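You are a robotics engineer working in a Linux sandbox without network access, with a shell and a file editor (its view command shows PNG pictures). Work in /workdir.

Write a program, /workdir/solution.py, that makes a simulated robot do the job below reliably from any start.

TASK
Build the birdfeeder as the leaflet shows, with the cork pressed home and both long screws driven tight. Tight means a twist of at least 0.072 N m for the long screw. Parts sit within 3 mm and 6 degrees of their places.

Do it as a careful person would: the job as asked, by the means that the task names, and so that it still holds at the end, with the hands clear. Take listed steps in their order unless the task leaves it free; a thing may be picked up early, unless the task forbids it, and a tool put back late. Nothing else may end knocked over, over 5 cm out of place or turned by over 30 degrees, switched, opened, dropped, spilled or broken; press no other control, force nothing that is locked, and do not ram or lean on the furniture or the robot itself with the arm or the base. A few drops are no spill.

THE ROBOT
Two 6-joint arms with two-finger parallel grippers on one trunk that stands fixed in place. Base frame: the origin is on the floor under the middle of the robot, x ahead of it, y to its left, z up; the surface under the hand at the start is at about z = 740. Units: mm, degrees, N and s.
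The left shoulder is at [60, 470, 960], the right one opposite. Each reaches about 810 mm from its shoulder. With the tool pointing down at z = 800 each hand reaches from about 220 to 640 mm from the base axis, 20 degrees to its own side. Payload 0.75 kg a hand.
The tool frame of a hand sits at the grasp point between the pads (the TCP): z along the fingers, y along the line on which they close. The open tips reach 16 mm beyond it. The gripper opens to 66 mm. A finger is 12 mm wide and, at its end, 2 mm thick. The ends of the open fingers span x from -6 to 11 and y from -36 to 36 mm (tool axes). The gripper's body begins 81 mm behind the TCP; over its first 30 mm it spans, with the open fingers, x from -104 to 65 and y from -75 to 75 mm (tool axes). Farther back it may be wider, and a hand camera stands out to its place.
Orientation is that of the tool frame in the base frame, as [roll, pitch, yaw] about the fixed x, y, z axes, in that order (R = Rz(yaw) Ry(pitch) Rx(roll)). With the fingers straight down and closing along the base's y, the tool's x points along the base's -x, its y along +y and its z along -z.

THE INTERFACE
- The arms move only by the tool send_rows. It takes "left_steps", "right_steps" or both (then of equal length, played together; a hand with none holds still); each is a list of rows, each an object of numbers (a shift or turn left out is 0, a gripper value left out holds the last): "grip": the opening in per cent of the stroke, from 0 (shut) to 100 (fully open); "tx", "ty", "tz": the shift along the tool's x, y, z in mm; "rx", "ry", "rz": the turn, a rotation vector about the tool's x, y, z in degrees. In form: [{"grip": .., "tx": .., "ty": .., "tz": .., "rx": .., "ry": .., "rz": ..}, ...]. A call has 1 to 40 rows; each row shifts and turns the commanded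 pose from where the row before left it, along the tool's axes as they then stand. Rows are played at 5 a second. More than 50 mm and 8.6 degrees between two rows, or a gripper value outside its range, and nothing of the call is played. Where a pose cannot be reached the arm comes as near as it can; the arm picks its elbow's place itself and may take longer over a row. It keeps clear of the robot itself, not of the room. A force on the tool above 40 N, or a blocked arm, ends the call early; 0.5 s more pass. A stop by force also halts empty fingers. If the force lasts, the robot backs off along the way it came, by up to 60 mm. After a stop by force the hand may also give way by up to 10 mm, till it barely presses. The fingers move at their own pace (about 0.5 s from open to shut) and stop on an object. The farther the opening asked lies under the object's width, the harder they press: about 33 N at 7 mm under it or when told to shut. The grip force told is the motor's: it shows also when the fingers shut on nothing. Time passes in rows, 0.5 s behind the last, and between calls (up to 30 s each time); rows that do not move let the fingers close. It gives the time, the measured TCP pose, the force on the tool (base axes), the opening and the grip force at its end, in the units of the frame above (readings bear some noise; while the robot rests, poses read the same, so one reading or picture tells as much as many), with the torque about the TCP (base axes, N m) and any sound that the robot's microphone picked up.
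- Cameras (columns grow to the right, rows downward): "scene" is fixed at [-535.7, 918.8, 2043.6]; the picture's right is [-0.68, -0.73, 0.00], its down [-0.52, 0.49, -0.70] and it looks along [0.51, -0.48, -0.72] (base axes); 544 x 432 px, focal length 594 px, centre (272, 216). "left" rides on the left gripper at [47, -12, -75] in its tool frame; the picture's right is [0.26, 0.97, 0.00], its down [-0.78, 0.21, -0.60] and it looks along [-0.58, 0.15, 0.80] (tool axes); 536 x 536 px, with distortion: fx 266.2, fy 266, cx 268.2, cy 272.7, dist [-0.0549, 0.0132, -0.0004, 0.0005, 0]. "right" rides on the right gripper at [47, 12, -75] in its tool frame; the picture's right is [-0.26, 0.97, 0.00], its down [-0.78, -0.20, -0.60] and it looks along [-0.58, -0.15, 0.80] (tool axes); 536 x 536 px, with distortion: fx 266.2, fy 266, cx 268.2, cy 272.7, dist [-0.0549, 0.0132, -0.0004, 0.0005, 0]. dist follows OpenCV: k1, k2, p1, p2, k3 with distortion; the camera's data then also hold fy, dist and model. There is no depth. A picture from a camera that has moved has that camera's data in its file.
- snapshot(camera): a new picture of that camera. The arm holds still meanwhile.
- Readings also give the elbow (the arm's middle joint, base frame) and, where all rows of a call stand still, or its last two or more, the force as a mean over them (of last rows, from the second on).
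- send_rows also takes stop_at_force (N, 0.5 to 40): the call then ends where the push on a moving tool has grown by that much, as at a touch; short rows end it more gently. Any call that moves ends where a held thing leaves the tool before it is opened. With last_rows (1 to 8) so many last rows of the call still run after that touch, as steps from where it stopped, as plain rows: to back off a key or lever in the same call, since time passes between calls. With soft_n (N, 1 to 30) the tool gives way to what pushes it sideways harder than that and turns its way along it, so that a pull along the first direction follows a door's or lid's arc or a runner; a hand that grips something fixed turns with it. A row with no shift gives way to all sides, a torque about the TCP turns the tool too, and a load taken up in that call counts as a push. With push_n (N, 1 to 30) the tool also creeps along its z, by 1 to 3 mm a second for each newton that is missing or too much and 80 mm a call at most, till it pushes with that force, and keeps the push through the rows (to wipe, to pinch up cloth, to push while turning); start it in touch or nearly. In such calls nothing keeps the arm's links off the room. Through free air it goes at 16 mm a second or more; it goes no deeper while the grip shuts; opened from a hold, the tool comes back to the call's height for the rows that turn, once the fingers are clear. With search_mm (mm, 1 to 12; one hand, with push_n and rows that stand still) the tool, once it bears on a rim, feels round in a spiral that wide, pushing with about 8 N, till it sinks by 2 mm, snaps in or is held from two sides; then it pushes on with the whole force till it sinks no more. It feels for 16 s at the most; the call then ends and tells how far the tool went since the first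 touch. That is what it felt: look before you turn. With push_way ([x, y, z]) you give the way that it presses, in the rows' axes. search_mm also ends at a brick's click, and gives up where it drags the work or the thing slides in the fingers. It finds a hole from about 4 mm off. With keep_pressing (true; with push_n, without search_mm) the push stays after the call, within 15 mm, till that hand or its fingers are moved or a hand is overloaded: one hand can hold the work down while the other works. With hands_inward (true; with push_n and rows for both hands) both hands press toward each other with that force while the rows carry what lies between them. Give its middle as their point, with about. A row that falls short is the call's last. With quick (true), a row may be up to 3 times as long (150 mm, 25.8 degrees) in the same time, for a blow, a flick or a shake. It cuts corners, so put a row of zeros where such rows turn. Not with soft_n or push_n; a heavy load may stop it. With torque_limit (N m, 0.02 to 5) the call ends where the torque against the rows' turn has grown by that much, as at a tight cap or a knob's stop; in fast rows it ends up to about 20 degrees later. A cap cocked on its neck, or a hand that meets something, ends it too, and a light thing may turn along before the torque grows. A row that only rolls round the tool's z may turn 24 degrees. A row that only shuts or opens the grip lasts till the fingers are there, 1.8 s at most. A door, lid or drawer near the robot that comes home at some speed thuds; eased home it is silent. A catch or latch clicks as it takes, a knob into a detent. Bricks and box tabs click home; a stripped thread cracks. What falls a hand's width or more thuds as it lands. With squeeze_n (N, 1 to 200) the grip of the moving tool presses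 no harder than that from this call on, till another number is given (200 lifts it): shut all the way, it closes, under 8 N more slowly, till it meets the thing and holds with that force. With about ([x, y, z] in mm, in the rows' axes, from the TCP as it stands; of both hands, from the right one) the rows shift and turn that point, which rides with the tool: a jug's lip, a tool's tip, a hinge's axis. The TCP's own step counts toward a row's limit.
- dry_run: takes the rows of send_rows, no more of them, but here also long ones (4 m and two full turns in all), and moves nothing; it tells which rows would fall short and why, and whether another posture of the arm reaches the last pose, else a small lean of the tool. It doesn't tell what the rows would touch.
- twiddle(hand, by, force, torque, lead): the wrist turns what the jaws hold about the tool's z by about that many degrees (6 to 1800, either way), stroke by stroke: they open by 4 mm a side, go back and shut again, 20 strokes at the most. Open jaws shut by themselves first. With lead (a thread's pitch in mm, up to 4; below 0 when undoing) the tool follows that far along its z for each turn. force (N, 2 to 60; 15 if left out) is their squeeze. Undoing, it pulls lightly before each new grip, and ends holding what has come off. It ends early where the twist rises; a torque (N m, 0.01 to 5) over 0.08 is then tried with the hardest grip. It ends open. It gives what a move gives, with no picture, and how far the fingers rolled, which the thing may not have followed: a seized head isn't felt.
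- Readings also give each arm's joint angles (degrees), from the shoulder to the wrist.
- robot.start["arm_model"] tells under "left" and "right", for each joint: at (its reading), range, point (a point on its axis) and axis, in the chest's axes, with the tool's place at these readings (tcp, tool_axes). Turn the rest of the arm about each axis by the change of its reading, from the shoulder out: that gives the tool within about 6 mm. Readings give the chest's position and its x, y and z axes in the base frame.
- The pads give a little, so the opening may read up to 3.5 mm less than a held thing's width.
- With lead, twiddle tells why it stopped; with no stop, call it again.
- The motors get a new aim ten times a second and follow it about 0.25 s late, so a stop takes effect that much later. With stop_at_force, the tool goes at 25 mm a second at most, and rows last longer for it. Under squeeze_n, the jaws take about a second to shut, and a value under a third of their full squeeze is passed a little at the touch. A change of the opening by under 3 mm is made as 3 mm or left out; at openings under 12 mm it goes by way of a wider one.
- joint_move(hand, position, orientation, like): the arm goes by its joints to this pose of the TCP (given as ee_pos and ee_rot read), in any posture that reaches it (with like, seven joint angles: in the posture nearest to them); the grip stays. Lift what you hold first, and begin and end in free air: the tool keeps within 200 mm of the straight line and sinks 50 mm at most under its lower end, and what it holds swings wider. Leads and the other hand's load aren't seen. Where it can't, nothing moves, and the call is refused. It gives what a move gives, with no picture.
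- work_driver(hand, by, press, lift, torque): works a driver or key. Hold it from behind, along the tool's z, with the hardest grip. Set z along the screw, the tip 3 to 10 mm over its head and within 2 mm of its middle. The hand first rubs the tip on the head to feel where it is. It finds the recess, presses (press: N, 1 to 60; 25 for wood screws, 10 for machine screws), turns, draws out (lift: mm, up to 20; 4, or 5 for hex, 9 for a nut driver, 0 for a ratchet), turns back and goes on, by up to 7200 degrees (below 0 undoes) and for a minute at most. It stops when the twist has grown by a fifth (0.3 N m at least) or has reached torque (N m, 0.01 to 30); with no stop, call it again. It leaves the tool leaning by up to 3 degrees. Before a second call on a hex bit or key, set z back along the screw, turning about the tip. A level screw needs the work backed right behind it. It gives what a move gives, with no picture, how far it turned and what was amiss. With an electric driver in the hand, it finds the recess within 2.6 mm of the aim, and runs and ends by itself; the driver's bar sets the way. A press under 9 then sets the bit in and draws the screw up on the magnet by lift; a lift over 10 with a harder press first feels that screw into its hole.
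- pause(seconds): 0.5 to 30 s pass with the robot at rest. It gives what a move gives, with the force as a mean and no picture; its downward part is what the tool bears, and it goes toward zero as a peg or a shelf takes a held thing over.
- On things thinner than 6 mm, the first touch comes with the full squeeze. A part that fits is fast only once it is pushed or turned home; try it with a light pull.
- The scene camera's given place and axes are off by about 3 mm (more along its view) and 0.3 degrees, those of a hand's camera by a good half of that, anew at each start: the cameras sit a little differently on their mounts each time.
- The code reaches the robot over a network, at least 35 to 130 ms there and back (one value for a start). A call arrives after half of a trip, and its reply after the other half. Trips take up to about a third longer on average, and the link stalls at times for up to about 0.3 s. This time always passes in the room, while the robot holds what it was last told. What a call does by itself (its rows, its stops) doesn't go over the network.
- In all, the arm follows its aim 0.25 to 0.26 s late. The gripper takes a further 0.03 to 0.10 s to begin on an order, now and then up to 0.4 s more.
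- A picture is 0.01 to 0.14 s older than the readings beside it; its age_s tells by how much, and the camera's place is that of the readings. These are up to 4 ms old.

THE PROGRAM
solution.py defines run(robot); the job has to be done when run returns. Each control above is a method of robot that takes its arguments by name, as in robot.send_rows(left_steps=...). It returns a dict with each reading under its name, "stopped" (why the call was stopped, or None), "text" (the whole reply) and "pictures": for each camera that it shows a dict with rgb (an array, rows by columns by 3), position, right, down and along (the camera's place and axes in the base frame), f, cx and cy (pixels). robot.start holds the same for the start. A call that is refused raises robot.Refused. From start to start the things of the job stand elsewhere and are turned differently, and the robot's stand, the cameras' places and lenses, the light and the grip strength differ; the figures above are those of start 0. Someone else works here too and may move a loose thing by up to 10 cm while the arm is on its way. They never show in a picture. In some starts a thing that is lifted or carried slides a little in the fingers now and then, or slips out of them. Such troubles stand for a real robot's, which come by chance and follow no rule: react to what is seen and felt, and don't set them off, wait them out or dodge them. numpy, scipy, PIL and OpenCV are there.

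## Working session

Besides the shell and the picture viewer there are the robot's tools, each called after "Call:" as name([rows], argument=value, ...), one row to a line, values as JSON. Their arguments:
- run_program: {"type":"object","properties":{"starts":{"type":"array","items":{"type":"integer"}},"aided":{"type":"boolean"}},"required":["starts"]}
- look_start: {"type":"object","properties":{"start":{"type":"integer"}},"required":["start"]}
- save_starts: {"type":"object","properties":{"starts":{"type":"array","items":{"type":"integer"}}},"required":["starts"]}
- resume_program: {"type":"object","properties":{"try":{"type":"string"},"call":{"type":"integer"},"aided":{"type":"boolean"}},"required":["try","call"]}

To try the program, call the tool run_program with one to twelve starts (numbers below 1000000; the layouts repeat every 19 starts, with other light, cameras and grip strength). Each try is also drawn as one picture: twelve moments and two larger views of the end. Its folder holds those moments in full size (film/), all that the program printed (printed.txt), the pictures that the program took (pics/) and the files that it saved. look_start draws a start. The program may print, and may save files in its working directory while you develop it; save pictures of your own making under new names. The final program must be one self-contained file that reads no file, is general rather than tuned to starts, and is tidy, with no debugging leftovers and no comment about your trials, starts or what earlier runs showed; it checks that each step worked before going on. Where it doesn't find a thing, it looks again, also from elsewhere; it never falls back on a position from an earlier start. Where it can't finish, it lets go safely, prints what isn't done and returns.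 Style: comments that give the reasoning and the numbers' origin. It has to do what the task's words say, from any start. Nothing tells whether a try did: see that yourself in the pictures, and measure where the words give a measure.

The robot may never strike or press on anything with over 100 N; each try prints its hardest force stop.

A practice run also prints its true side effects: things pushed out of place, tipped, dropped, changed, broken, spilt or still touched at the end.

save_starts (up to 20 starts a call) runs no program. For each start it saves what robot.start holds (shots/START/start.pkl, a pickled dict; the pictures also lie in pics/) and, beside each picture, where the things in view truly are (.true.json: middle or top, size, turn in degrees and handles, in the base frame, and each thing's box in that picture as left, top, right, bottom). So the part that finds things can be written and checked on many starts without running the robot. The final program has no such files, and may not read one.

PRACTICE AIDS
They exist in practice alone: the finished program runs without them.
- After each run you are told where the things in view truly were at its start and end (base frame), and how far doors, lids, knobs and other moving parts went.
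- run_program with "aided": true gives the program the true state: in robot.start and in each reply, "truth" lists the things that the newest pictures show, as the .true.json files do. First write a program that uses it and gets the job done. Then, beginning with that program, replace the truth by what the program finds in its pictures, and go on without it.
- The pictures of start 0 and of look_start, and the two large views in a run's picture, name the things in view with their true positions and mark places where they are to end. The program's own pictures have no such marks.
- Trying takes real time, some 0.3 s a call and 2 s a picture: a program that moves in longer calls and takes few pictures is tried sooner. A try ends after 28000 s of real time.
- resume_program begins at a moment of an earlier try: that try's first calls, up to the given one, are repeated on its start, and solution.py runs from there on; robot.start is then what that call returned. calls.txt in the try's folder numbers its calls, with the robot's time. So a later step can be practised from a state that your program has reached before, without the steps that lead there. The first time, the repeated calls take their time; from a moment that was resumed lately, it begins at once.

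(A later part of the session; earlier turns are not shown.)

```bash
cd /workdir && cat src/l_moves.py
```

```text
# ----------------------------------------------------------------------------
# Setting a held part in.
# ----------------------------------------------------------------------------
def offset(T, wanted):
    """How a pose lies against the wanted one: the shift in the room's axes, and the turn in degrees."""
    return T[:3, 3] - wanted[:3, 3], to_twist(T @ inv(wanted))[3:] / DEG


def misfit(shape, T, wanted):
    """The largest shift of the shape's lowest corners, along each of the wanted pose's axes."""
    foot = shape.corners[shape.corners[:, 2] < shape.corners[:, 2].min() + 7]
    return np.abs(apply(inv(wanted) @ T, foot) - foot).max(0)


class Approach:
    """A held thing over its seat, which is given in the pose that frame() tells; the supports are the
    things that this pose rests on. Where it can, the other hand comes to watch from the side."""

    def __init__(self, handling, hand, goal, frame, supports):
        self.handling, self.hand, self.thing, self.goal = handling, hand, hand.held, goal
        self.frame, self.supports = frame, supports
        bench, watcher = handling.bench, handling.bench.other(hand)
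        hovers = (self.tool(self.over(goal.entry + share * HOVER)) for share in (1, 0.8, 0.6))
        hover, lowest = next((T for T in hovers if hand.joints_for(T, 1.0) is not None), None), self.tool(self.over(goal.short))
        postures = [None if T is None else hand.joints_for(T, 1.0)
                    for T in (hover, lowest, hand.standoff(lowest, hand.grasp.depth + 45))]
        bench.make_way(hand, postures)
        bench.travel(hand, postures[0])
        T = self.over(goal.entry + 3)
        nearest = min(supports[1:] or supports, key=lambda support: np.linalg.norm((support.pose() - T)[:3, 3]))
        points = watch_points(bench, watcher, self.thing, T, nearest, [q for q in postures if q is not None])
        self.eyes = [hand, watcher] if bench.visit(watcher, [q for _, q in points[:8]]) else [hand]
        if self.thing.kind is SCREW:
            self.eyes.reverse()  # its own hand's camera looks along the way that it swings
        self.observe()

    def place(self, move=np.eye(4)):
        return self.frame() @ self.goal.seat @ move @ self.goal.likeness

    def over(self, height, aside=(0, 0)):
        return self.place(pose((*aside, height)))

    def tool(self, T):
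        return T @ inv(self.thing.T)

    def height(self):
        return (self.thing.pose() - self.place())[2, 3]

    def miss(self, aside=(0, 0)):
        """How far the thing's tip, or the worse of its screw holes, is off its line."""
        points = [(s * GABLE_X * (self.thing.kind in (ROOF, HANGER)), 0, 0) for s in SIGNS]
        return np.linalg.norm((apply(self.thing.pose(), points) - apply(self.over(0, aside), points))[:, :2], axis=1).max()

    def observe(self):
        if self.thing.kind is SCREW:
            # A newton on its tip turns it between the pads.
            self.thing.belief.loosen(self.thing.block, self.hand.play_of(spread((0.3, 0.1, 0.3), (0.7, 4, 0.7))))
        seen = self.handling.look(self.eyes, *self.supports, self.thing)
        note('  off', tw(inv(self.place()) @ self.thing.pose()), 'sd', sds(self.thing.belief.doubt(self.supports[0], self.thing)))  # DEV
        if not seen:
            raise Trouble(f'the {self.thing.kind.name} does not show in the hand')

    def go(self, height, aside=(0, 0), speed=SLOW, touch=True):
        self.hand.go(self.tool(self.over(height, aside)), speed, touch=touch)
        note('  go', height, tw(inv(self.over(height)) @ self.thing.pose()))  # DEV

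    def align(self, height, tolerance, aside=(0, 0)):
        """Up to three moves through free air, each of which also improves the hand's trim."""
        for _ in range(3):
            if abs(self.height() - height) < 2.5 and self.miss(aside) < tolerance:
                return
            self.go(height, aside, touch=False)

    def touched(self):
        """After a touch the base may have slid a little."""
        if self.supports[0].kind is BASE:
            self.thing.belief.loosen(self.supports[0].block, lying(BASE, 1.2, 0.6) * (1, 1, 0, 0, 0, 1))
        self.observe()

    def rise(self, height, speed=SLOW):
        """Straight up from where it is, so that nothing is dragged along."""
        if self.height() < height - 2:
            self.hand.go(shifted(self.hand.pose(), (height - self.height()) * EZ), speed, touch=True)

    def lift_out(self):
        self.rise(self.goal.entry + 8, STEADY / 2)

    def splay(self):
        """The gables' outward lean in all, in degrees; a pane's end that has missed its groove makes 3.5 or more."""
        return -sum(to_twist(inv(t.seat) @ t.T)[4] for t in self.supports if t.kind is GABLE) / DEG

    def stroke(self, sign):
        return [self.tool(self.place(move)) for move in stroke(self.thing.kind, sign)]

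    def slide_in(self):
        """Either end may go first: the one that is easier on the arm, and the other after a failure."""
        hand, thing = self.hand, self.thing
        strains = {sign: max(strain(hand, T) for T in self.stroke(sign)) for sign in SIGNS}
        signs = sorted(SIGNS, key=strains.get)
        signs = [sign for sign in signs if strains[sign] < 10] or signs[:1]
        for attempt in range(4):
            sign = signs[attempt % len(signs)]
            hand.go(self.stroke(sign)[0], STEADY / 2)
            self.observe()
            self.handling.settle(hand, lambda: self.stroke(sign)[0], 1.8, 2)
            hand.trace(self.stroke(sign)[1:])
            self.touched()
            note('  splay', self.splay())  # DEV
            if misfit(thing.shape, thing.pose(), self.over(min(self.height(), 0)))[2] < STROKES[thing.kind][1] and self.splay() < 2:
                return
            self.lift_out()
        raise Trouble(f'the {thing.kind.name} does not go in')

    def lay_on(self):
        """Nothing guides roof and hanger along the ridge, and sliding them would tilt the gables. They are
        set down and lifted again till their holes are within the screws' play, 1.5 mm, of their line."""
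        self.go(5, touch=False)
        self.observe()
        for attempt in range(8):
            tolerance = 1.4 + 0.1 * attempt
            self.align(4, tolerance)
            self.go(-2)
            if self.miss() < tolerance:
                self.touched()
                if self.miss() < tolerance + 0.2 and self.height() < 2.5:
                    return
        raise Trouble(f'the {self.thing.kind.name} does not lie true')

    def poise(self, rim, tolerance, aside):
        """Brings the tip over a rim, higher than the arm scatters, and measures it there. aside() is its line."""
        self.rise(rim + 4.5)
        self.align(rim + 4.5, 2.5 * tolerance, aside())
        self.observe()
        self.align(rim + 4.5, tolerance, aside())

    def dips(self, rim, aside):
        """Lowers the tip only 6 mm past the rim, since pressed on it the arm springs aside; tells whether it went in."""
        self.go(rim - 6, aside)
        return self.height() < rim - 3.6

    def peck(self, rim, tolerance=1.2):
        """Lowers a shaft into a hole. Where it stops, it is measured again, and later aimed a millimetre off, all round."""
        for attempt in range(9):
            aside = (attempt > 2) * np.array([math.cos(2.4 * attempt), math.sin(2.4 * attempt)])
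            self.poise(rim, tolerance, lambda: aside)
            if self.dips(rim, aside):
                return
        raise Trouble(f'the {self.thing.kind.name} does not go in')

    def hole(self, kind):
        """How far the screw's hole in the roof or the hanger is off the seat."""
        part, = (support for support in self.supports if support.kind is kind)
        holes = apply(inv(self.frame() @ self.goal.seat) @ part.pose(), [(s * GABLE_X, 0, 0) for s in SIGNS])
        return min(holes[:, :2], key=np.linalg.norm)

    def thread(self):
        """Hanger and roof lie loose, and their holes a little apart. The tip is aimed between the two, but within
        the hanger's. If it then stands on the roof, it draws the hanger along to the roof's hole."""
        def between():
            apart = self.hole(ROOF) - self.hole(HANGER)
            return self.hole(HANGER) + apart / max(2, np.linalg.norm(apart) / 0.6)

        rim = self.goal.entry
        for attempt in range(10):
            stray = 0.7 * (attempt > 3) * np.array([math.cos(2.4 * attempt), math.sin(2.4 * attempt)])
            self.poise(rim, 1.1, lambda: between() + stray)
            note('  holes', self.hole(HANGER), self.hole(ROOF))  # DEV
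            if self.dips(rim, between() + stray):
                return
            # Vision tells the tip's height only to 2 mm, which is as much as the hanger's foot is thick.
            if self.height() < rim + 1:
                self.go(self.height() + 0.3, self.hole(ROOF) + 0.5 * unit(self.hole(ROOF) - self.hole(HANGER)))
                if self.dips(rim, self.hole(ROOF)):
                    return
        raise Trouble('the screw does not go in')

    def sink(self):
        """The rest of the way down a groove or hole, in steps that keep a jam's force under 25 N."""
        for height in np.linspace(self.height(), self.goal.short, 2 + int((self.height() - self.goal.short) / 25))[1:]:
            self.go(height, speed=STEADY / 2)
            if self.height() > height + 6:
                raise Trouble(f'the {self.thing.kind.name} sticks')

    def lower(self):
        """If it fails, the thing is drawn straight out again, so that no later move drags the work along."""
        kind, entry = self.thing.kind, self.goal.entry
        try:
            if self.supports[0].kind is not BASE:
                self.peck(entry)
                self.goal.likeness = np.eye(4)
            elif kind in STROKES:
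                self.slide_in()
            elif kind is CORK:
                self.peck(entry, 2.0)
            elif kind is SCREW:
                self.thread()
                # Under hanger and roof comes the gable's rim, which stands true on the base.
                self.frame = self.supports[0].pose
                self.peck(GABLE_HEIGHT)
            else:
                self.lay_on()
            if entry > 10:
                self.sink()
        except Trouble:
            self.lift_out()
            raise


# ----------------------------------------------------------------------------
# Handling: taking a thing, carrying it and letting go, each step checked by eye.
# ----------------------------------------------------------------------------
class Handling:
    def __init__(self, robot):
        self.bench = Bench(robot)
        self.survey = Survey(self.bench)
        self.belief, self.base = self.bench.belief, None

    def upset(self, thing):
        """The covariance of what may have befallen a thing unnoticed: a slide in the fingers, a tilt in its
        seat, a nudge on the table."""
        if thing.parent in self.bench.hands:
            return thing.parent.play_of(spread((3, 0.3, 3), (1.5, 5, 1.5)))
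        if thing.kind is SCREW and thing.parent is self.base:
            return np.diag(np.square(spread((0.3, 0.3, 6), (0.4, 0.4, 0.1))))
        if thing.kind is SCREW:
            return None  # the block is fixed and holds it straight
        if thing.seat is None:
            return np.diag(np.square(lying(thing.kind, 6, 4) if thing.parent is None else spread(2.5, 2)))
        if thing.kind in (GABLE, ROOF, HANGER):
            return np.diag(np.square(spread(0.3, (0.3, 3, 0.3)) if thing.kind is GABLE else lying(thing.kind, 3, 2)))
        return None

    def look(self, eyes, *things):
        """A picture from each of these hands. What a thing rests in is measured before it; tells whether the
        last thing was seen."""
        views = [self.bench.snap(hand) for hand in eyes]
        order = [carrier for thing in things for carrier in reversed(thing.carriers()) if isinstance(carrier, Thing)]
        thing = things[-1]
        seen = {thing: self.bench.measure(views, thing, self.upset(thing)) for thing in dict.fromkeys(order)}[thing]
        if seen and (thing.parent is None or thing.kind is PERCH and thing.seat is None) and self.bench.slide(views, thing):
            return self.bench.measure(views, thing, self.upset(thing))
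        return seen

    def review(self, thing, anchor, *others):
        """Looks at a thing from where an empty hand sees it best against the anchor; tells whether it shows."""
        hands = [hand for hand in self.bench.hands if hand.held is None]
        points = {hand: watch_points(self.bench, hand, thing, thing.pose(), anchor)[:8] for hand in hands}
        for hand in sorted(hands, key=lambda hand: points[hand][0][0] if points[hand] else math.inf):
            if self.bench.visit(hand, [q for _, q in points[hand]]) and self.look([hand], anchor, *others, thing):
                return True
        return False

    def settle(self, hand, target, tolerance, tries=3):
        """Small moves till the fingers' ends are within the tolerance of where target() has them."""
        for _ in range(tries):
            error = apply(hand.pose(), TIP) - apply(target(), TIP)
            note('  settle', error)  # DEV
            if np.linalg.norm(error / tolerance) < 1:
                return
            hand.go(target(), SLOW)

    def reach_for(self, hand, thing, grasp):
        """Brings the open fingers round the thing. False if it was not where the plan had it."""
        planned = thing.pose() @ grasp.T

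        def target():
            return thing.pose() @ grasp.T

        def still_there():
            if not self.look([hand], thing):
                thing.lost = True
            shift, turned = offset(target(), planned)
            return not thing.lost and np.linalg.norm(shift) < 14 and np.linalg.norm(turned) < 9

        postures = [hand.joints_for(T) for T in (hand.standoff(planned, grasp.depth + LOOK), planned)]
        self.bench.make_way(hand, postures)
        self.bench.travel(hand, postures[0], OPENING)
        if not still_there():
            return False
        hand.go(hand.standoff(target(), grasp.depth), width=grasp.opening)
        if not still_there():
            return False
        self.settle(hand, lambda: hand.standoff(target(), grasp.depth), (3, 3, 5))
        hand.go(target(), STEADY / 2)
        self.settle(hand, target, (2.5, 2.5, 1.2 if thing.kind in (WEDGE, PERCH, CORK, HANGER) else 2.5))
        return True

    def close_on(self, hand, thing, grasp):
        """The pads centre the thing and turn its faces to theirs."""
        if thing.kind is PERCH and grasp.contact[2] > TIP[2] - 2.5:
            # The lower finger is all but on the table. Nearly shut, it lets the hand come down past the perch's axis.
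            hand.open_to(13.5)
            hand.go(thing.pose() @ grasp.T @ pose(3.5 * EZ), SLOW, touch=True)
        width = hand.open_to(0)
        note('grip', thing.kind.name, width, tw(inv(grasp.T) @ inv(thing.pose()) @ hand.pose()))  # DEV
        if not grasp.holds(width):
            hand.open_to(grasp.opening)
            thing.lost = True
            raise Trouble(f'the grasp missed the {thing.kind.name}')
        contact = grasp.T @ pose(grasp.contact)
        if thing.parent and thing.parent.kind not in (BASE, ROOF):
            thing.home = thing.parent, thing.T
        thing.pass_to(hand, scatter_about(contact, spread((0.4, 3, 0.4), (3, 0.7, 4)) * (1 + 2 * grasp.rough)))
        squared, firm = adjoint(inv(contact)), spread((30, 0.2, 30), (2, 30, 0.4)) * (1 + 5 * grasp.rough)
        self.belief.learn(hand, thing, inv(grasp.T), squared.T @ np.diag(firm ** -2.0) @ squared)
        hand.held, hand.grasp, thing.seat = thing, grasp, None

    def take(self, hand, thing, grasp):
        if self.reach_for(hand, thing, grasp):
            self.close_on(hand, thing, grasp)
            hand.go(shifted(hand.pose(), lift_of(thing)), STEADY / 2, touch=True)
            if thing.kind is not SCREW:
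                self.look([hand], thing)

    def let_go(self, hand, parent, deviations):
        """The aim is first taken back to where the hand is, or it would spring forward as it opens."""
        thing, grasp = hand.held, hand.grasp
        hand.play([hand.aim_for(hand.q)])
        thing.pass_to(parent, deviations)
        hand.held = None
        hand.open_to(min(grasp.opening, grasp.size + 10))
        start = hand.pose()
        backs = [hand.standoff(start, grasp.depth + more) for more in (10, 25, 45)]
        hand.go(next((back for back in reversed(backs) if back is not None), None))
        hand.open_to(OPENING)

    def set_down(self, hand, goal):
        """Puts the held thing on the table."""
        thing = hand.held
        postures = [hand.joints_for(shifted(goal.T, height * EZ) @ inv(thing.T)) for height in (HOVER, 0)]
        self.bench.make_way(hand, postures)
        self.bench.travel(hand, postures[0])
        self.look([hand], thing)
        hand.go(shifted(goal.T, -1.5 * EZ) @ inv(thing.T), STEADY / 2, touch=True)
        self.let_go(hand, None, spread(1, 1))
        T = thing.pose()
        thing.put(None, flat(*T[:2, 3], TABLE, yaw_of(T)) @ thing.kind.rests[0], lying(thing.kind, 3, 3))
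        thing.lost = not self.look([hand], thing)

    def put_back(self, hand):
        """Stands the held thing in the rack or block that it came from. If it has turned between the pads, it may
        be out of reach upright; it then enters with some of that lean, which the hole takes out of it."""
        thing, (holder, T) = hand.held, hand.held.home
        entry, turned = 2 * holder.shape.half[2] - T[2, 3], to_twist(hand.grasp.T @ thing.T) * (0, 0, 0, 1, 1, 0)
        over = shifted(holder.pose() @ T, (entry + 0.6 * HOVER) * EZ)
        lean = next((from_twist(share * turned) for share in (0, 0.3, 0.6)
                     if hand.joints_for(over @ from_twist(share * turned) @ inv(thing.T), 1.5) is not None), from_twist(turned))
        Approach(self, hand, Goal(holder.pose() @ T, entry, T, lean), holder.pose, [holder]).lower()
        self.let_go(hand, holder, spread(0.6, 0.5))

    def anchors(self, kind):
        """The seated parts that a part of that kind rests on or passes through."""
        kinds = {PANE: [GABLE], ROOF: [GABLE], CORK: [ROOF], HANGER: [ROOF], SCREW: [ROOF, HANGER]}.get(kind, [])
        return [thing for thing in self.bench.things if thing.kind in kinds and thing.seat is not None]

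    def feeder(self, kind):
        """The base's pose as it counts for that kind. Roof and hanger lie loose and a little off: the cork
        goes with the roof, hanger and screws midway between all the holes that have to line up."""
        frames = [a.pose() @ inv(a.seat) for a in self.anchors(kind) if a.kind is not GABLE]
        frames += [self.base.pose()] * (kind is not CORK or not frames)
        ends = np.mean([apply(T, [(s * GABLE_X, 0, RIDGE) for s in SIGNS]) for T in frames], 0)
        return flat(*ends.mean(0)[:2], self.base.pose()[2, 3], heading(ends[1] - ends[0]))

    def stand(self, screw, T, sunk):
        """A screw's holes leave it a millimetre of play at the head. It has sunk by up to twice `sunk` mm."""
        screw.put(self.base, shifted(T, -sunk * EZ), spread((0.3, 0.3, 1.2 * sunk), (0.4, 0.4, 0.1)))

    def seat(self, hand, goal):
        """Sets the held part in, lets go, and looks whether it sits. The cork stands proud till it is
        pressed, and a screw till it is driven."""
        thing, kind = hand.held, hand.held.kind
        approach = Approach(self, hand, goal, lambda: self.feeder(kind), [self.base] + self.anchors(kind))
        approach.lower()
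        wanted = inv(self.base.pose()) @ approach.place()
        self.let_go(hand, approach.supports[-1] if kind is CORK else self.base, spread(0.6, 0.5))
        if kind is SCREW:
            self.stand(thing, wanted, 1.0)
        elif kind in STROKES:
            thing.put(self.base, wanted, spread((0.4, 0.4, 0.3), 0.3))
        seen = self.look(approach.eyes, *approach.supports, thing) or self.review(thing, approach.supports[-1], *approach.supports)
        miss = misfit(thing.shape, thing.pose(), approach.place())
        note('seated?', thing.kind.name, miss, tw(inv(self.base.pose() @ goal.seat @ goal.likeness) @ thing.pose()))  # DEV
        if not seen:
            thing.lost = True
        elif (miss < {CORK: (3, 3, 11), SCREW: (3, 3, 18)}.get(kind, 2.5)).all() and (kind is not PANE or approach.splay() < 2.5):
            thing.seat = goal.seat @ goal.likeness
```

```bash
cd /workdir && cat src/m_job.py
```

```text
# ----------------------------------------------------------------------------
# The job.
# ----------------------------------------------------------------------------
# The base is where neither arm reaches all of it, so it is drawn near, with its ridge across the
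# robot's front: there the left arm reaches both gables' seats and the right arm the roof's.
SITE = np.array([338.0, 30.0])
TIGHT = 0.072            # N m, as the task asks
WRIST_FRICTION = 0.12    # N m; with nothing to resist, the wrist's twist reads up to 0.08
FOOTPRINT = Shape([box(-110, 110, -107.3, 107.3, 0, 28, False)], step=8)


class Job(Handling):
    def __init__(self, robot):
        super().__init__(robot)
        self.fast = []        # the cork once it is home, and the screws once they are tight

    def loose(self):
        return [t for t in self.bench.things if t.parent is None and t.kind in SEATS]

    def seats(self, kind, feeder=None):
        feeder = self.feeder(kind) if feeder is None else feeder
        taken = [t.seat for t in self.bench.of(kind) if t.seat is not None]
        free = [seat for seat in SEATS[kind] if all(np.linalg.norm((seat - other)[:3, 3]) > 10 for other in taken)]
        # A screw slides the last part of its way by itself: lower down, the fingers would meet the hanger.
        short = 58 if kind is SCREW else 0
        return [Goal(feeder @ seat @ likeness, kind.entry, seat, likeness, short) for seat in free for likeness in likenesses(kind)]

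    def spots(self, thing, way=()):
        """Free places on the table, off the base's way, from which a hand can later take the thing to its seat."""
        kind, at = thing.kind, thing.pose()[:2, 3]
        if kind in (PANE, SCREW, DRIVER):
            return []  # they do not stand by themselves
        seats, onward = self.seats(kind, way[-1] if way else None), []
        for hand, grasp in itertools.product(self.bench.hands, grasps(kind)):
            cost = grasp.cost + min(strain(hand, shifted(seat.T @ grasp.T, (seat.entry + HOVER) * EZ)) for seat in seats)
            if cost < 8 and not grasp.rough:
                onward.append((cost, hand, grasp))
        onward = sorted(onward, key=lambda option: option[0])[:40]
        solids = self.bench.solids([thing]) + [(FOOTPRINT, T) for T in way]
        grid = [np.array([x, y]) for x in range(265, 581, 35) for y in range(-440, 521, 40)]
        goals = []
        for xy, yaw in itertools.product(grid, range(0, kind.symmetry, 45)):
            T = flat(*xy, TABLE, yaw) @ kind.rests[0]
            if all(gap(thing.shape, T, *solid, 25) >= 25 for solid in solids):
                later = min((cost + strain(hand, T @ grasp.T) for cost, hand, grasp in onward), default=0)
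                goals.append(Goal(T, 0, cost=later + np.linalg.norm(xy - at) / 200 + (max(310 - xy[0], 0) / 40) ** 2))
        goals.sort(key=lambda goal: goal.cost)
        return [Goal(goal.T @ likeness, 0, cost=goal.cost) for goal in goals[:120] for likeness in likenesses(kind)]

    def recover(self):
        """After trouble: notes what has left the fingers, and draws the hands back from what they touch."""
        for hand in self.bench.hands:
            thing = hand.held
            if thing and not hand.grasp.holds(hand.width):
                thing.pass_to(None, spread(10, 10))
                thing.lost, hand.held = True, None
            if self.bench.space(hand, postures=[]).room(hand.q, hand.width, hand.load()) < 10:
                hand.go(shifted(hand.pose(), 30 * EZ) if hand.held else hand.standoff(hand.pose(), 40), touch=True)

    def persist(self, what, done, step, tries=8):
        """Repeats a step, which goes on from however things then stand, till done() holds."""
        for _ in range(tries):
            if done():
                return
            checkpoint(self, what)  # DEV
            try:
                for thing in self.bench.things:
                    if thing.lost:
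                        self.survey.find_again(thing)
                if not done():
                    step()
            except Trouble as trouble:
                print(f'{what}: {trouble}')
                note('TROUBLE', what, trouble)  # DEV
                self.recover()
        if not done():
            raise Trouble(f'gave up on {what}')

    def move(self, thing, goals, limit=60.0):
        """Takes the thing, if it is not held yet, to one of the goals; False if no grasp serves for any."""
        chosen = plan(self.bench, thing, goals, limit) if goals else None
        if chosen:
            hand, grasp, goal = chosen
            if hand.held is None:
                self.take(hand, thing, grasp)
            if hand.held is thing:
                (self.set_down if goal.seat is None else self.seat)(hand, goal)
        return bool(chosen)

    def unseat(self, kind, limit):
        """The roof or the hanger counts as not fitted if it has slid off its seat by that much; tells whether it has."""
        part, = self.bench.of(kind)
        if part.seat is not None and misfit(part.shape, part.T, part.seat).max() > limit:
            part.seat = None
        return part.seat is None

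    def fit(self, kind):
        """Seats one more part of the kind. One that only an awkward grasp takes there goes by way of the
        table, and so does one that fails again and again; but a pane goes no more easily into its rack."""
        waiting = [t for t in self.bench.of(kind) if t.seat is None]
        thing = min(waiting, key=lambda t: -t.pose()[0, 3])
        limits, failures = iter([15]), itertools.count(1)

        def step():
            held = thing.parent in self.bench.hands
            if kind is SCREW and len(waiting) == 2 and self.unseat(HANGER, 4.0):
                self.clear_hands()
                self.fit_all(HANGER)
            elif held and kind is not PANE and next(failures) % (3 if kind is SCREW else 2) == 0:
                self.put_away(thing.parent)
            elif not (self.move(thing, self.seats(kind), next(limits, 60)) or self.move(thing, self.spots(thing))
                      or self.rake(thing) or self.move(thing, self.seats(kind))):
                thing.lost = thing.parent is None
                raise Trouble('it is out of reach')

        self.persist(f'the {kind.name}', lambda: thing.seat is not None, step, 10)

    def fit_all(self, kind):
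        while any(thing.seat is None for thing in self.bench.of(kind)):
            self.fit(kind)

    def ways(self):
        """Ways for the base to a site, as (cost, poses, loose things in the way); the cheapest is returned."""
        start, loose = self.base.pose(), self.loose()
        fixed = self.bench.solids(loose + [self.base])
        margins = [min(6, gap(FOOTPRINT, start, *solid) - 1) for solid in fixed]
        nearest = wrap(-90 - yaw_of(start), 180)
        options = []
        for dx, dy, turned, bend, (begin, end) in itertools.product(
                (-10, 0, 10, 25), range(-50, 31, 10), [nearest] + [nearest - math.copysign(180, nearest)] * (abs(nearest) > 50),
                ((0, 0), (0, -40), (0, 40), (-50, 0)), ((0, 1), (0, 0.5), (0.5, 1))[:3 if abs(nearest) > 15 else 1]):
            cost = (dx / 12) ** 2 + (dy / 20) ** 2 + abs(turned) / 60 + np.abs(bend).sum() / 80 + 0.3 * (end - begin < 1)
            options.append((cost, SITE + (dx, dy), turned, np.array(bend), begin, end))
        best = (math.inf, None, None)
        for cost, site, turned, bend, begin, end in sorted(options, key=lambda option: option[0]):
            if cost >= best[0]:
                break
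            way = [flat(*start[:2, 3] + t * (site - start[:2, 3]) + 4 * t * (1 - t) * bend, TABLE,
                        yaw_of(start) + turned * np.clip((t - begin) / (end - begin), 0, 1)) for t in np.linspace(0, 1, 15)[1:]]
            onward = [shifted(way[-1], -by * EY) for by in (60, 120, 180)]
            if all(gap(FOOTPRINT, T, *solid, 6) >= margin for T in way[::-1] + onward for solid, margin in zip(fixed, margins)):
                # What would be left between the base and the robot's stand is in the way, too.
                blocking = [t for t in loose if any(gap(FOOTPRINT, T, t.shape, t.pose(), 12) < 12
                                                    for T in way + [shifted(way[-1], -30 * EX)])]
                cost += sum(1 if t.kind is WEDGE else 4 for t in blocking)
                if cost < best[0]:
                    best = (cost, way, blocking)
        if best[1] is None:
            raise Trouble('there is no free way for the base')
        note('way', best[0], best[1][-1][:2, 3], [t.kind.name for t in best[2]])  # DEV
        return best[1:]

    def drag(self, way):
        """Takes the base by a wall and slides it as far along the way as one grasp allows."""
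        options = []
        for hand in self.bench.hands:
            planner = Planner(self.bench, hand, self.base)
            for grasp in grasps(BASE):
                strains = [strain(hand, T @ grasp.T) for T in [self.base.pose()] + way]
                joints = [hand.joints_for(T @ grasp.T) for T in [self.base.pose()] + way]
                count = next((k for k, q in enumerate(joints) if q is None or k and np.abs(q - joints[k - 1]).max() > 40), len(joints)) - 1
                if count > 0:
                    # Pulled off its line of travel, the base twists in the fingers.
                    lever = np.cross(unit(way[-1][:3, 3] - self.base.pose()[:3, 3]), self.base.pose()[:3, :3] @ grasp.T[:3, 3])[2]
                    cost = grasp.cost + max(strains[:count + 1]) + (lever / 50) ** 2 + (len(way) - count) + 8 * (count < len(way))
                    options.append((cost, planner, grasp, count))
        best, least = None, math.inf
        for cost, planner, grasp, count in sorted(options, key=lambda option: option[0]):
            if cost < least:
                last = way[count - 1] @ grasp.T
                cost += planner.taking(grasp) + planner.crowding(
                    planner.after, [(T @ grasp.T, grasp.opening, ()) for T in way[count - 1::-3]]
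                    + [(planner.hand.standoff(last, grasp.depth + 10), grasp.opening, ())])
            if cost < least:
                best, least = (planner.hand, grasp, count), cost
        if best is None:
            raise Trouble('the base is out of reach')
        hand, grasp, count = best
        note('drag', hand.name, least, grasp.T[:3, 3], count)  # DEV
        self.bench.make_way(hand, [hand.joints_for(T @ grasp.T) for T in way[count - 1::-3]])
        if self.reach_for(hand, self.base, grasp):
            self.close_on(hand, self.base, grasp)
            hand.held = None
            try:
                path = [hand.joints_for(T @ inv(self.base.T), 1.0) for T in way[:count]]
                hand.follow([q for q in path if q is not None], STEADY, touch=True)
            finally:
                hand.held = self.base
                self.let_go(hand, None, spread(1, 1))
                T = self.base.pose()
                self.base.put(None, flat(*T[:2, 3], TABLE, yaw_of(T)), lying(BASE, 4, 3))
            self.base.lost = not self.look([hand], self.base)
            note('dragged', self.base.T[:3, 3], yaw_of(self.base.T))  # DEV

    def base_near(self):
        T = self.base.pose()
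        dx, dy = T[:2, 3] - SITE
        return not self.base.lost and -18 < dx < 32 and -58 < dy < 38 and abs(wrap(yaw_of(T) + 90, 180)) < 7

    def bring_base(self):
        def step():
            way, blocking = self.ways()
            blocking = [hand.held for hand in self.bench.hands if hand.held] + sorted(blocking, key=lambda t: t.kind is not WEDGE)
            if not blocking:
                self.drag(way)
            elif not (blocking[0].kind is WEDGE and self.move(blocking[0], self.seats(WEDGE), 9)):
                if not self.move(blocking[0], self.spots(blocking[0], way), 25):
                    if not (self.rake(blocking[0]) or self.move(blocking[0], self.spots(blocking[0], way))):
                        raise Trouble(f'the {blocking[0].kind.name} is in the way and out of reach')

        self.persist('the base', self.base_near, step, 14)

    def touch(self, thing, touches, shove=np.zeros(3)):
        """Brings the fingers' ends to the best of some poses at the thing, from which they can also go on
        by the shove. Returns that hand and pose, or None if the thing was not where it was thought."""
        options = [(touch.cost + max(strain(hand, shifted(thing.pose() @ touch.T, by)) for by in (shove, 20 * EZ)), hand, touch)
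                   for hand in self.bench.hands if hand.held is None for touch in touches]
        planners, best, least = {hand: Planner(self.bench, hand, thing) for hand in self.bench.hands}, None, 60.0
        for cost, hand, touch in sorted(options, key=lambda option: option[0]):
            if cost < least:
                poses = [shifted(thing.pose() @ touch.T, share * shove) for share in (0.33, 0.67, 1)]
                cost += planners[hand].taking(touch) + planners[hand].crowding(planners[hand].after, [(T, touch.opening, ()) for T in poses])
            if cost < least:
                best, least = (hand, touch), cost
        if best is None:
            raise Trouble(f'the {thing.kind.name} is out of reach')
        note('touch', best[0].name, least, tw(inv(DOWN_T) @ best[1].T)[3:])  # DEV
        self.bench.make_way(best[0], [best[0].joints_for(shifted(thing.pose() @ best[1].T, shove))])
        return best if self.reach_for(best[0], thing, best[1]) else None

    def push(self, thing, touches, way, distance, slack):
        """Pushes a thing over the table by the distance; the fingers start `slack` mm short of it."""
        hand, touch = self.touch(thing, touches, (distance + slack) * way) or (None, None)
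        if hand:
            start = thing.pose()
            try:
                hand.go(shifted(start @ touch.T, (distance + slack) * way), STEADY / 2, touch=True)
            finally:
                gone = max((hand.pose() - start @ touch.T)[:3, 3] @ way - slack, 0)
                thing.put(None, shifted(start, gone * way), lying(thing.kind, 4, 3))
            hand.go(hand.standoff(hand.pose(), 75))
            thing.lost = not self.look([hand], thing)
            note('pushed', thing.T[:3, 3], yaw_of(thing.T))  # DEV

    def rake(self, thing):
        """Close to the stand no hand fits round the wedge. The shut fingers, leaning away from the stand by
        their own taper, reach its near slope and draw it out as far as there is room. False if that is no help."""
        if thing.kind is not WEDGE or thing.parent is not None or thing.pose()[0, 3] > 240:
            return False
        near, solids = -math.copysign(1, thing.pose()[0, 1]), self.bench.solids([thing])
        way = -near * thing.pose()[:3, 1]
        room = next((by for by in range(0, 55, 3) if any(gap(thing.shape, shifted(thing.pose(), by * way), *solid, 1) < 1
                                                         for solid in solids)), 55) - 4
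        touches = [Grasp((0, near * (y + 5.5), 31.8 - 0.955 * y), 90 + 90 * s, pitch, -s * near * roll, 0, 0, 45,
                         cost=(12 - y) / 2, round_=True)
                   for y in (5, 7, 9, 12) for s in SIGNS for pitch in range(-30, 31, 10) for roll in (16, 20, 24)]
        if room > 10:
            self.push(thing, touches, way, room, 4)
        return room > 10

    def press(self, hand, force):
        """Presses straight down; tells whether something snapped. The robot's own pressing ends at 30 N. For
        more, the hand is sent 60 mm down, which the force stop cuts short at some 50 N."""
        way = hand.firm_way()
        if force <= 30:
            reply = hand.send([{}] * 12, push_n=force, push_way=way.tolist())
        else:
            reply = hand.send([dict(zip(('tx', 'ty', 'tz'), (force / 8 * way).tolist()))] * 8)
        note('press', force, reply['stopped'], reply[hand.name + '_force'])  # DEV
        hand.withdraw(-35 * way)
        return 'snap' in (reply.get('heard') or '')

    def press_cork(self):
        """The cork snaps as it goes home, and the loose roof may slide under the push."""
        (cork,), (roof,) = self.bench.of(CORK), self.bench.of(ROOF)
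        touches = [Grasp((0, 0, 26 + 5 * abs(math.sin(pitch * DEG))), yaw, pitch, 0, 14, 14, 12, cost=(pitch / 12) ** 2)
                   for yaw in range(0, 360, 30) for pitch in range(-30, 31, 10)]
        forces = iter((30, 50, 60, 70, 70, 70))

        def step():
            self.fit_all(ROOF)
            hand, touch = self.touch(cork, touches) or (None, None)
            if hand:
                force = next(forces)
                snapped = self.press(hand, force)
                hand.go(hand.standoff(hand.pose(), 30), width=OPENING)
                self.belief.loosen(roof.block, lying(ROOF, 2, 1))
                self.belief.loosen(cork.block, spread((0.5, 0.5, 2), (2, 2, 0.1)))
                self.review(roof, self.base, cork)
                # Home, the cap's underside lies on the ridge; vision then has it within a millimetre.
                proud = (cork.T - inv(roof.seat) @ cork.seat)[2, 3]
                note('pressed', snapped, proud, tw(inv(roof.seat) @ roof.T))  # DEV
                if snapped or force > 50 and proud < 1:
                    self.fast.append(cork)
                self.unseat(ROOF, 1.8)

        self.persist('pressing the cork', lambda: cork in self.fast, step, 5)
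        self.fit_all(ROOF)

    def heads(self, screw, shove=np.zeros(3)):
        """The driver's poses on the screw's head."""
        head = flat(*apply(screw.pose(), (0, 0, SCREW_LENGTH)) + shove)
        return [Goal(head @ flat(0, 0, 0, yaw), 0, np.eye(4), flat(0, 0, 0, yaw), kept=True) for yaw in range(0, 360, 30)]

    def short_of_reach(self, limit):
        """How far the feeder has to go to the right for the right arm to stand the driver on both screws
        within that limit of strain."""
        hand, grasp = self.bench.right, grasps(DRIVER)[0]
        for by in range(0, 300, 5):
            hovers = [[shifted(goal.T @ grasp.T, HOVER * EZ) for goal in self.heads(screw, -by * EY)] for screw in self.bench.of(SCREW)]
            if all(min(strain(hand, T) for T in poses) < limit for poses in hovers):
                return by
        raise Trouble('the driver cannot reach the screws')

    def push_feeder(self):
        """Both open fingers push low on the end wall, which keeps the feeder straight."""
        def step():
            end = math.copysign(1, self.base.pose()[1, 0])
            touches = [Grasp((end * 119, 0, 14), 90 + 90 * end * s, s * pitch, 0, OPENING, OPENING, 20, cost=-2)
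                       for s in SIGNS for pitch in (35, 45, 55)]
            self.push(self.base, touches, -end * self.base.pose()[:3, 0], self.short_of_reach(0.2), 7)

        self.persist('pushing the feeder', lambda: not self.base.lost and self.short_of_reach(0.9) == 0, step, 4)

    def run_driver(self, approach):
        """The driver runs while its bit is pressed on, and sinks by 1.8 mm a call, till its clutch slips. The
        wrist then bears the screw's twist; tells whether that is enough, and the screw is down."""
        hand, depths = approach.hand, []
        way = hand.firm_way(hand.held.T[:3, 3])
        try:
            while len(depths) < 3 or depths[-1] > depths[-3] + 0.8:
                reply = hand.send([{}] * 10, push_n=8, push_way=way.tolist())
                depths.append(FLOOR + SCREW_LENGTH - (hand.held.pose() - self.base.pose())[2, 3])
                note('drive', reply['stopped'], reply[hand.name + '_wrist_torque'], reply[hand.name + '_force'], depths[-1], tw(inv(approach.place()) @ hand.held.pose()))  # DEV
                if reply['stopped'] or approach.miss() > 6:
                    return False
                if reply[hand.name + '_wrist_torque'][2] > TIGHT + WRIST_FRICTION and depths[-1] > THREAD / 2:
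                    return True
            return False
        finally:
            hand.withdraw(-35 * way)

    def drive(self, screw):
        (driver,), (roof,), (hanger,) = (self.bench.of(kind) for kind in (DRIVER, ROOF, HANGER))

        def head():
            return flat(*apply(screw.pose(), (0, 0, SCREW_LENGTH)))

        def step():
            chosen = plan(self.bench, driver, self.heads(screw), 60)
            if chosen is None:
                raise Trouble('the driver cannot reach')
            hand, grasp, goal = chosen
            if hand.held is None:
                self.take(hand, driver, grasp)
            if hand.held is driver:
                approach = Approach(self, hand, goal, head, [self.base, roof, hanger, screw])
                approach.align(5, 1.2)
                approach.observe()
                approach.align(4, 1.0)
                approach.go(-3)
                if self.run_driver(approach):
                    self.fast.append(screw)
                else:
                    # A screw that stood beside its pilot hole mostly drops in as the bit leaves it.
                    self.stand(screw, screw.seat, 2.5)
                    self.review(screw, hanger, roof)

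        self.persist('driving a screw', lambda: screw in self.fast, step, 14)

    def put_away(self, hand):
        """What the hand holds goes back where it came from, or onto a free place of the table."""
        thing = hand.held
        if thing:
            step = functools.partial(self.put_back, hand) if thing.home else lambda: self.move(thing, self.spots(thing))
            self.persist(f'putting the {thing.kind.name} away', lambda: hand.held is None, step, 4)

    def drive_screws(self):
        self.push_feeder()
        for screw in self.bench.of(SCREW):
            self.belief.loosen(screw.block, spread((0.1, 0.1, 0.5), (0.3, 0.3, 0.1)))
            self.review(screw, *self.bench.of(HANGER), *self.bench.of(ROOF))
            note('head', tw(inv(screw.seat) @ screw.T), sds(self.belief.doubt(self.base, screw)))  # DEV
        for screw in sorted(self.bench.of(SCREW), key=lambda screw: screw.pose()[1, 3]):
            self.drive(screw)
        self.put_away(self.bench.right)

    def take_stock(self):
        self.survey.take_stock()
        self.base = self.survey.base

    def clear_hands(self):
        for hand in self.bench.hands:
            try:
                self.put_away(hand)
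                self.bench.park(hand)
            except Trouble as trouble:
                print(f'Not clear: {trouble}')

    def run(self):
        steps = [('finding the kit', self.take_stock), ('placing the base', self.bring_base)]
        for kind in SEATS:
            steps.append((f'fitting the {kind.name}', functools.partial(self.fit_all, kind)))
            if kind is CORK:
                steps.append(('pressing the cork', self.press_cork))
        steps.append(('driving the screws', self.drive_screws))
        steps = steps[getattr(self, 'stage', 0):]  # DEV
        try:
            while steps:
                steps[0][1]()
                steps.pop(0)
                self.stage = getattr(self, 'stage', 0) + 1  # DEV
        except Trouble as trouble:
            print(f'Stopped: {trouble}. Not done: ' + ', '.join(name for name, _ in steps) + '.')
        self.clear_hands()
        if not steps:
            print('The birdfeeder is built.')


def run(robot):
    Job(robot).run()
```

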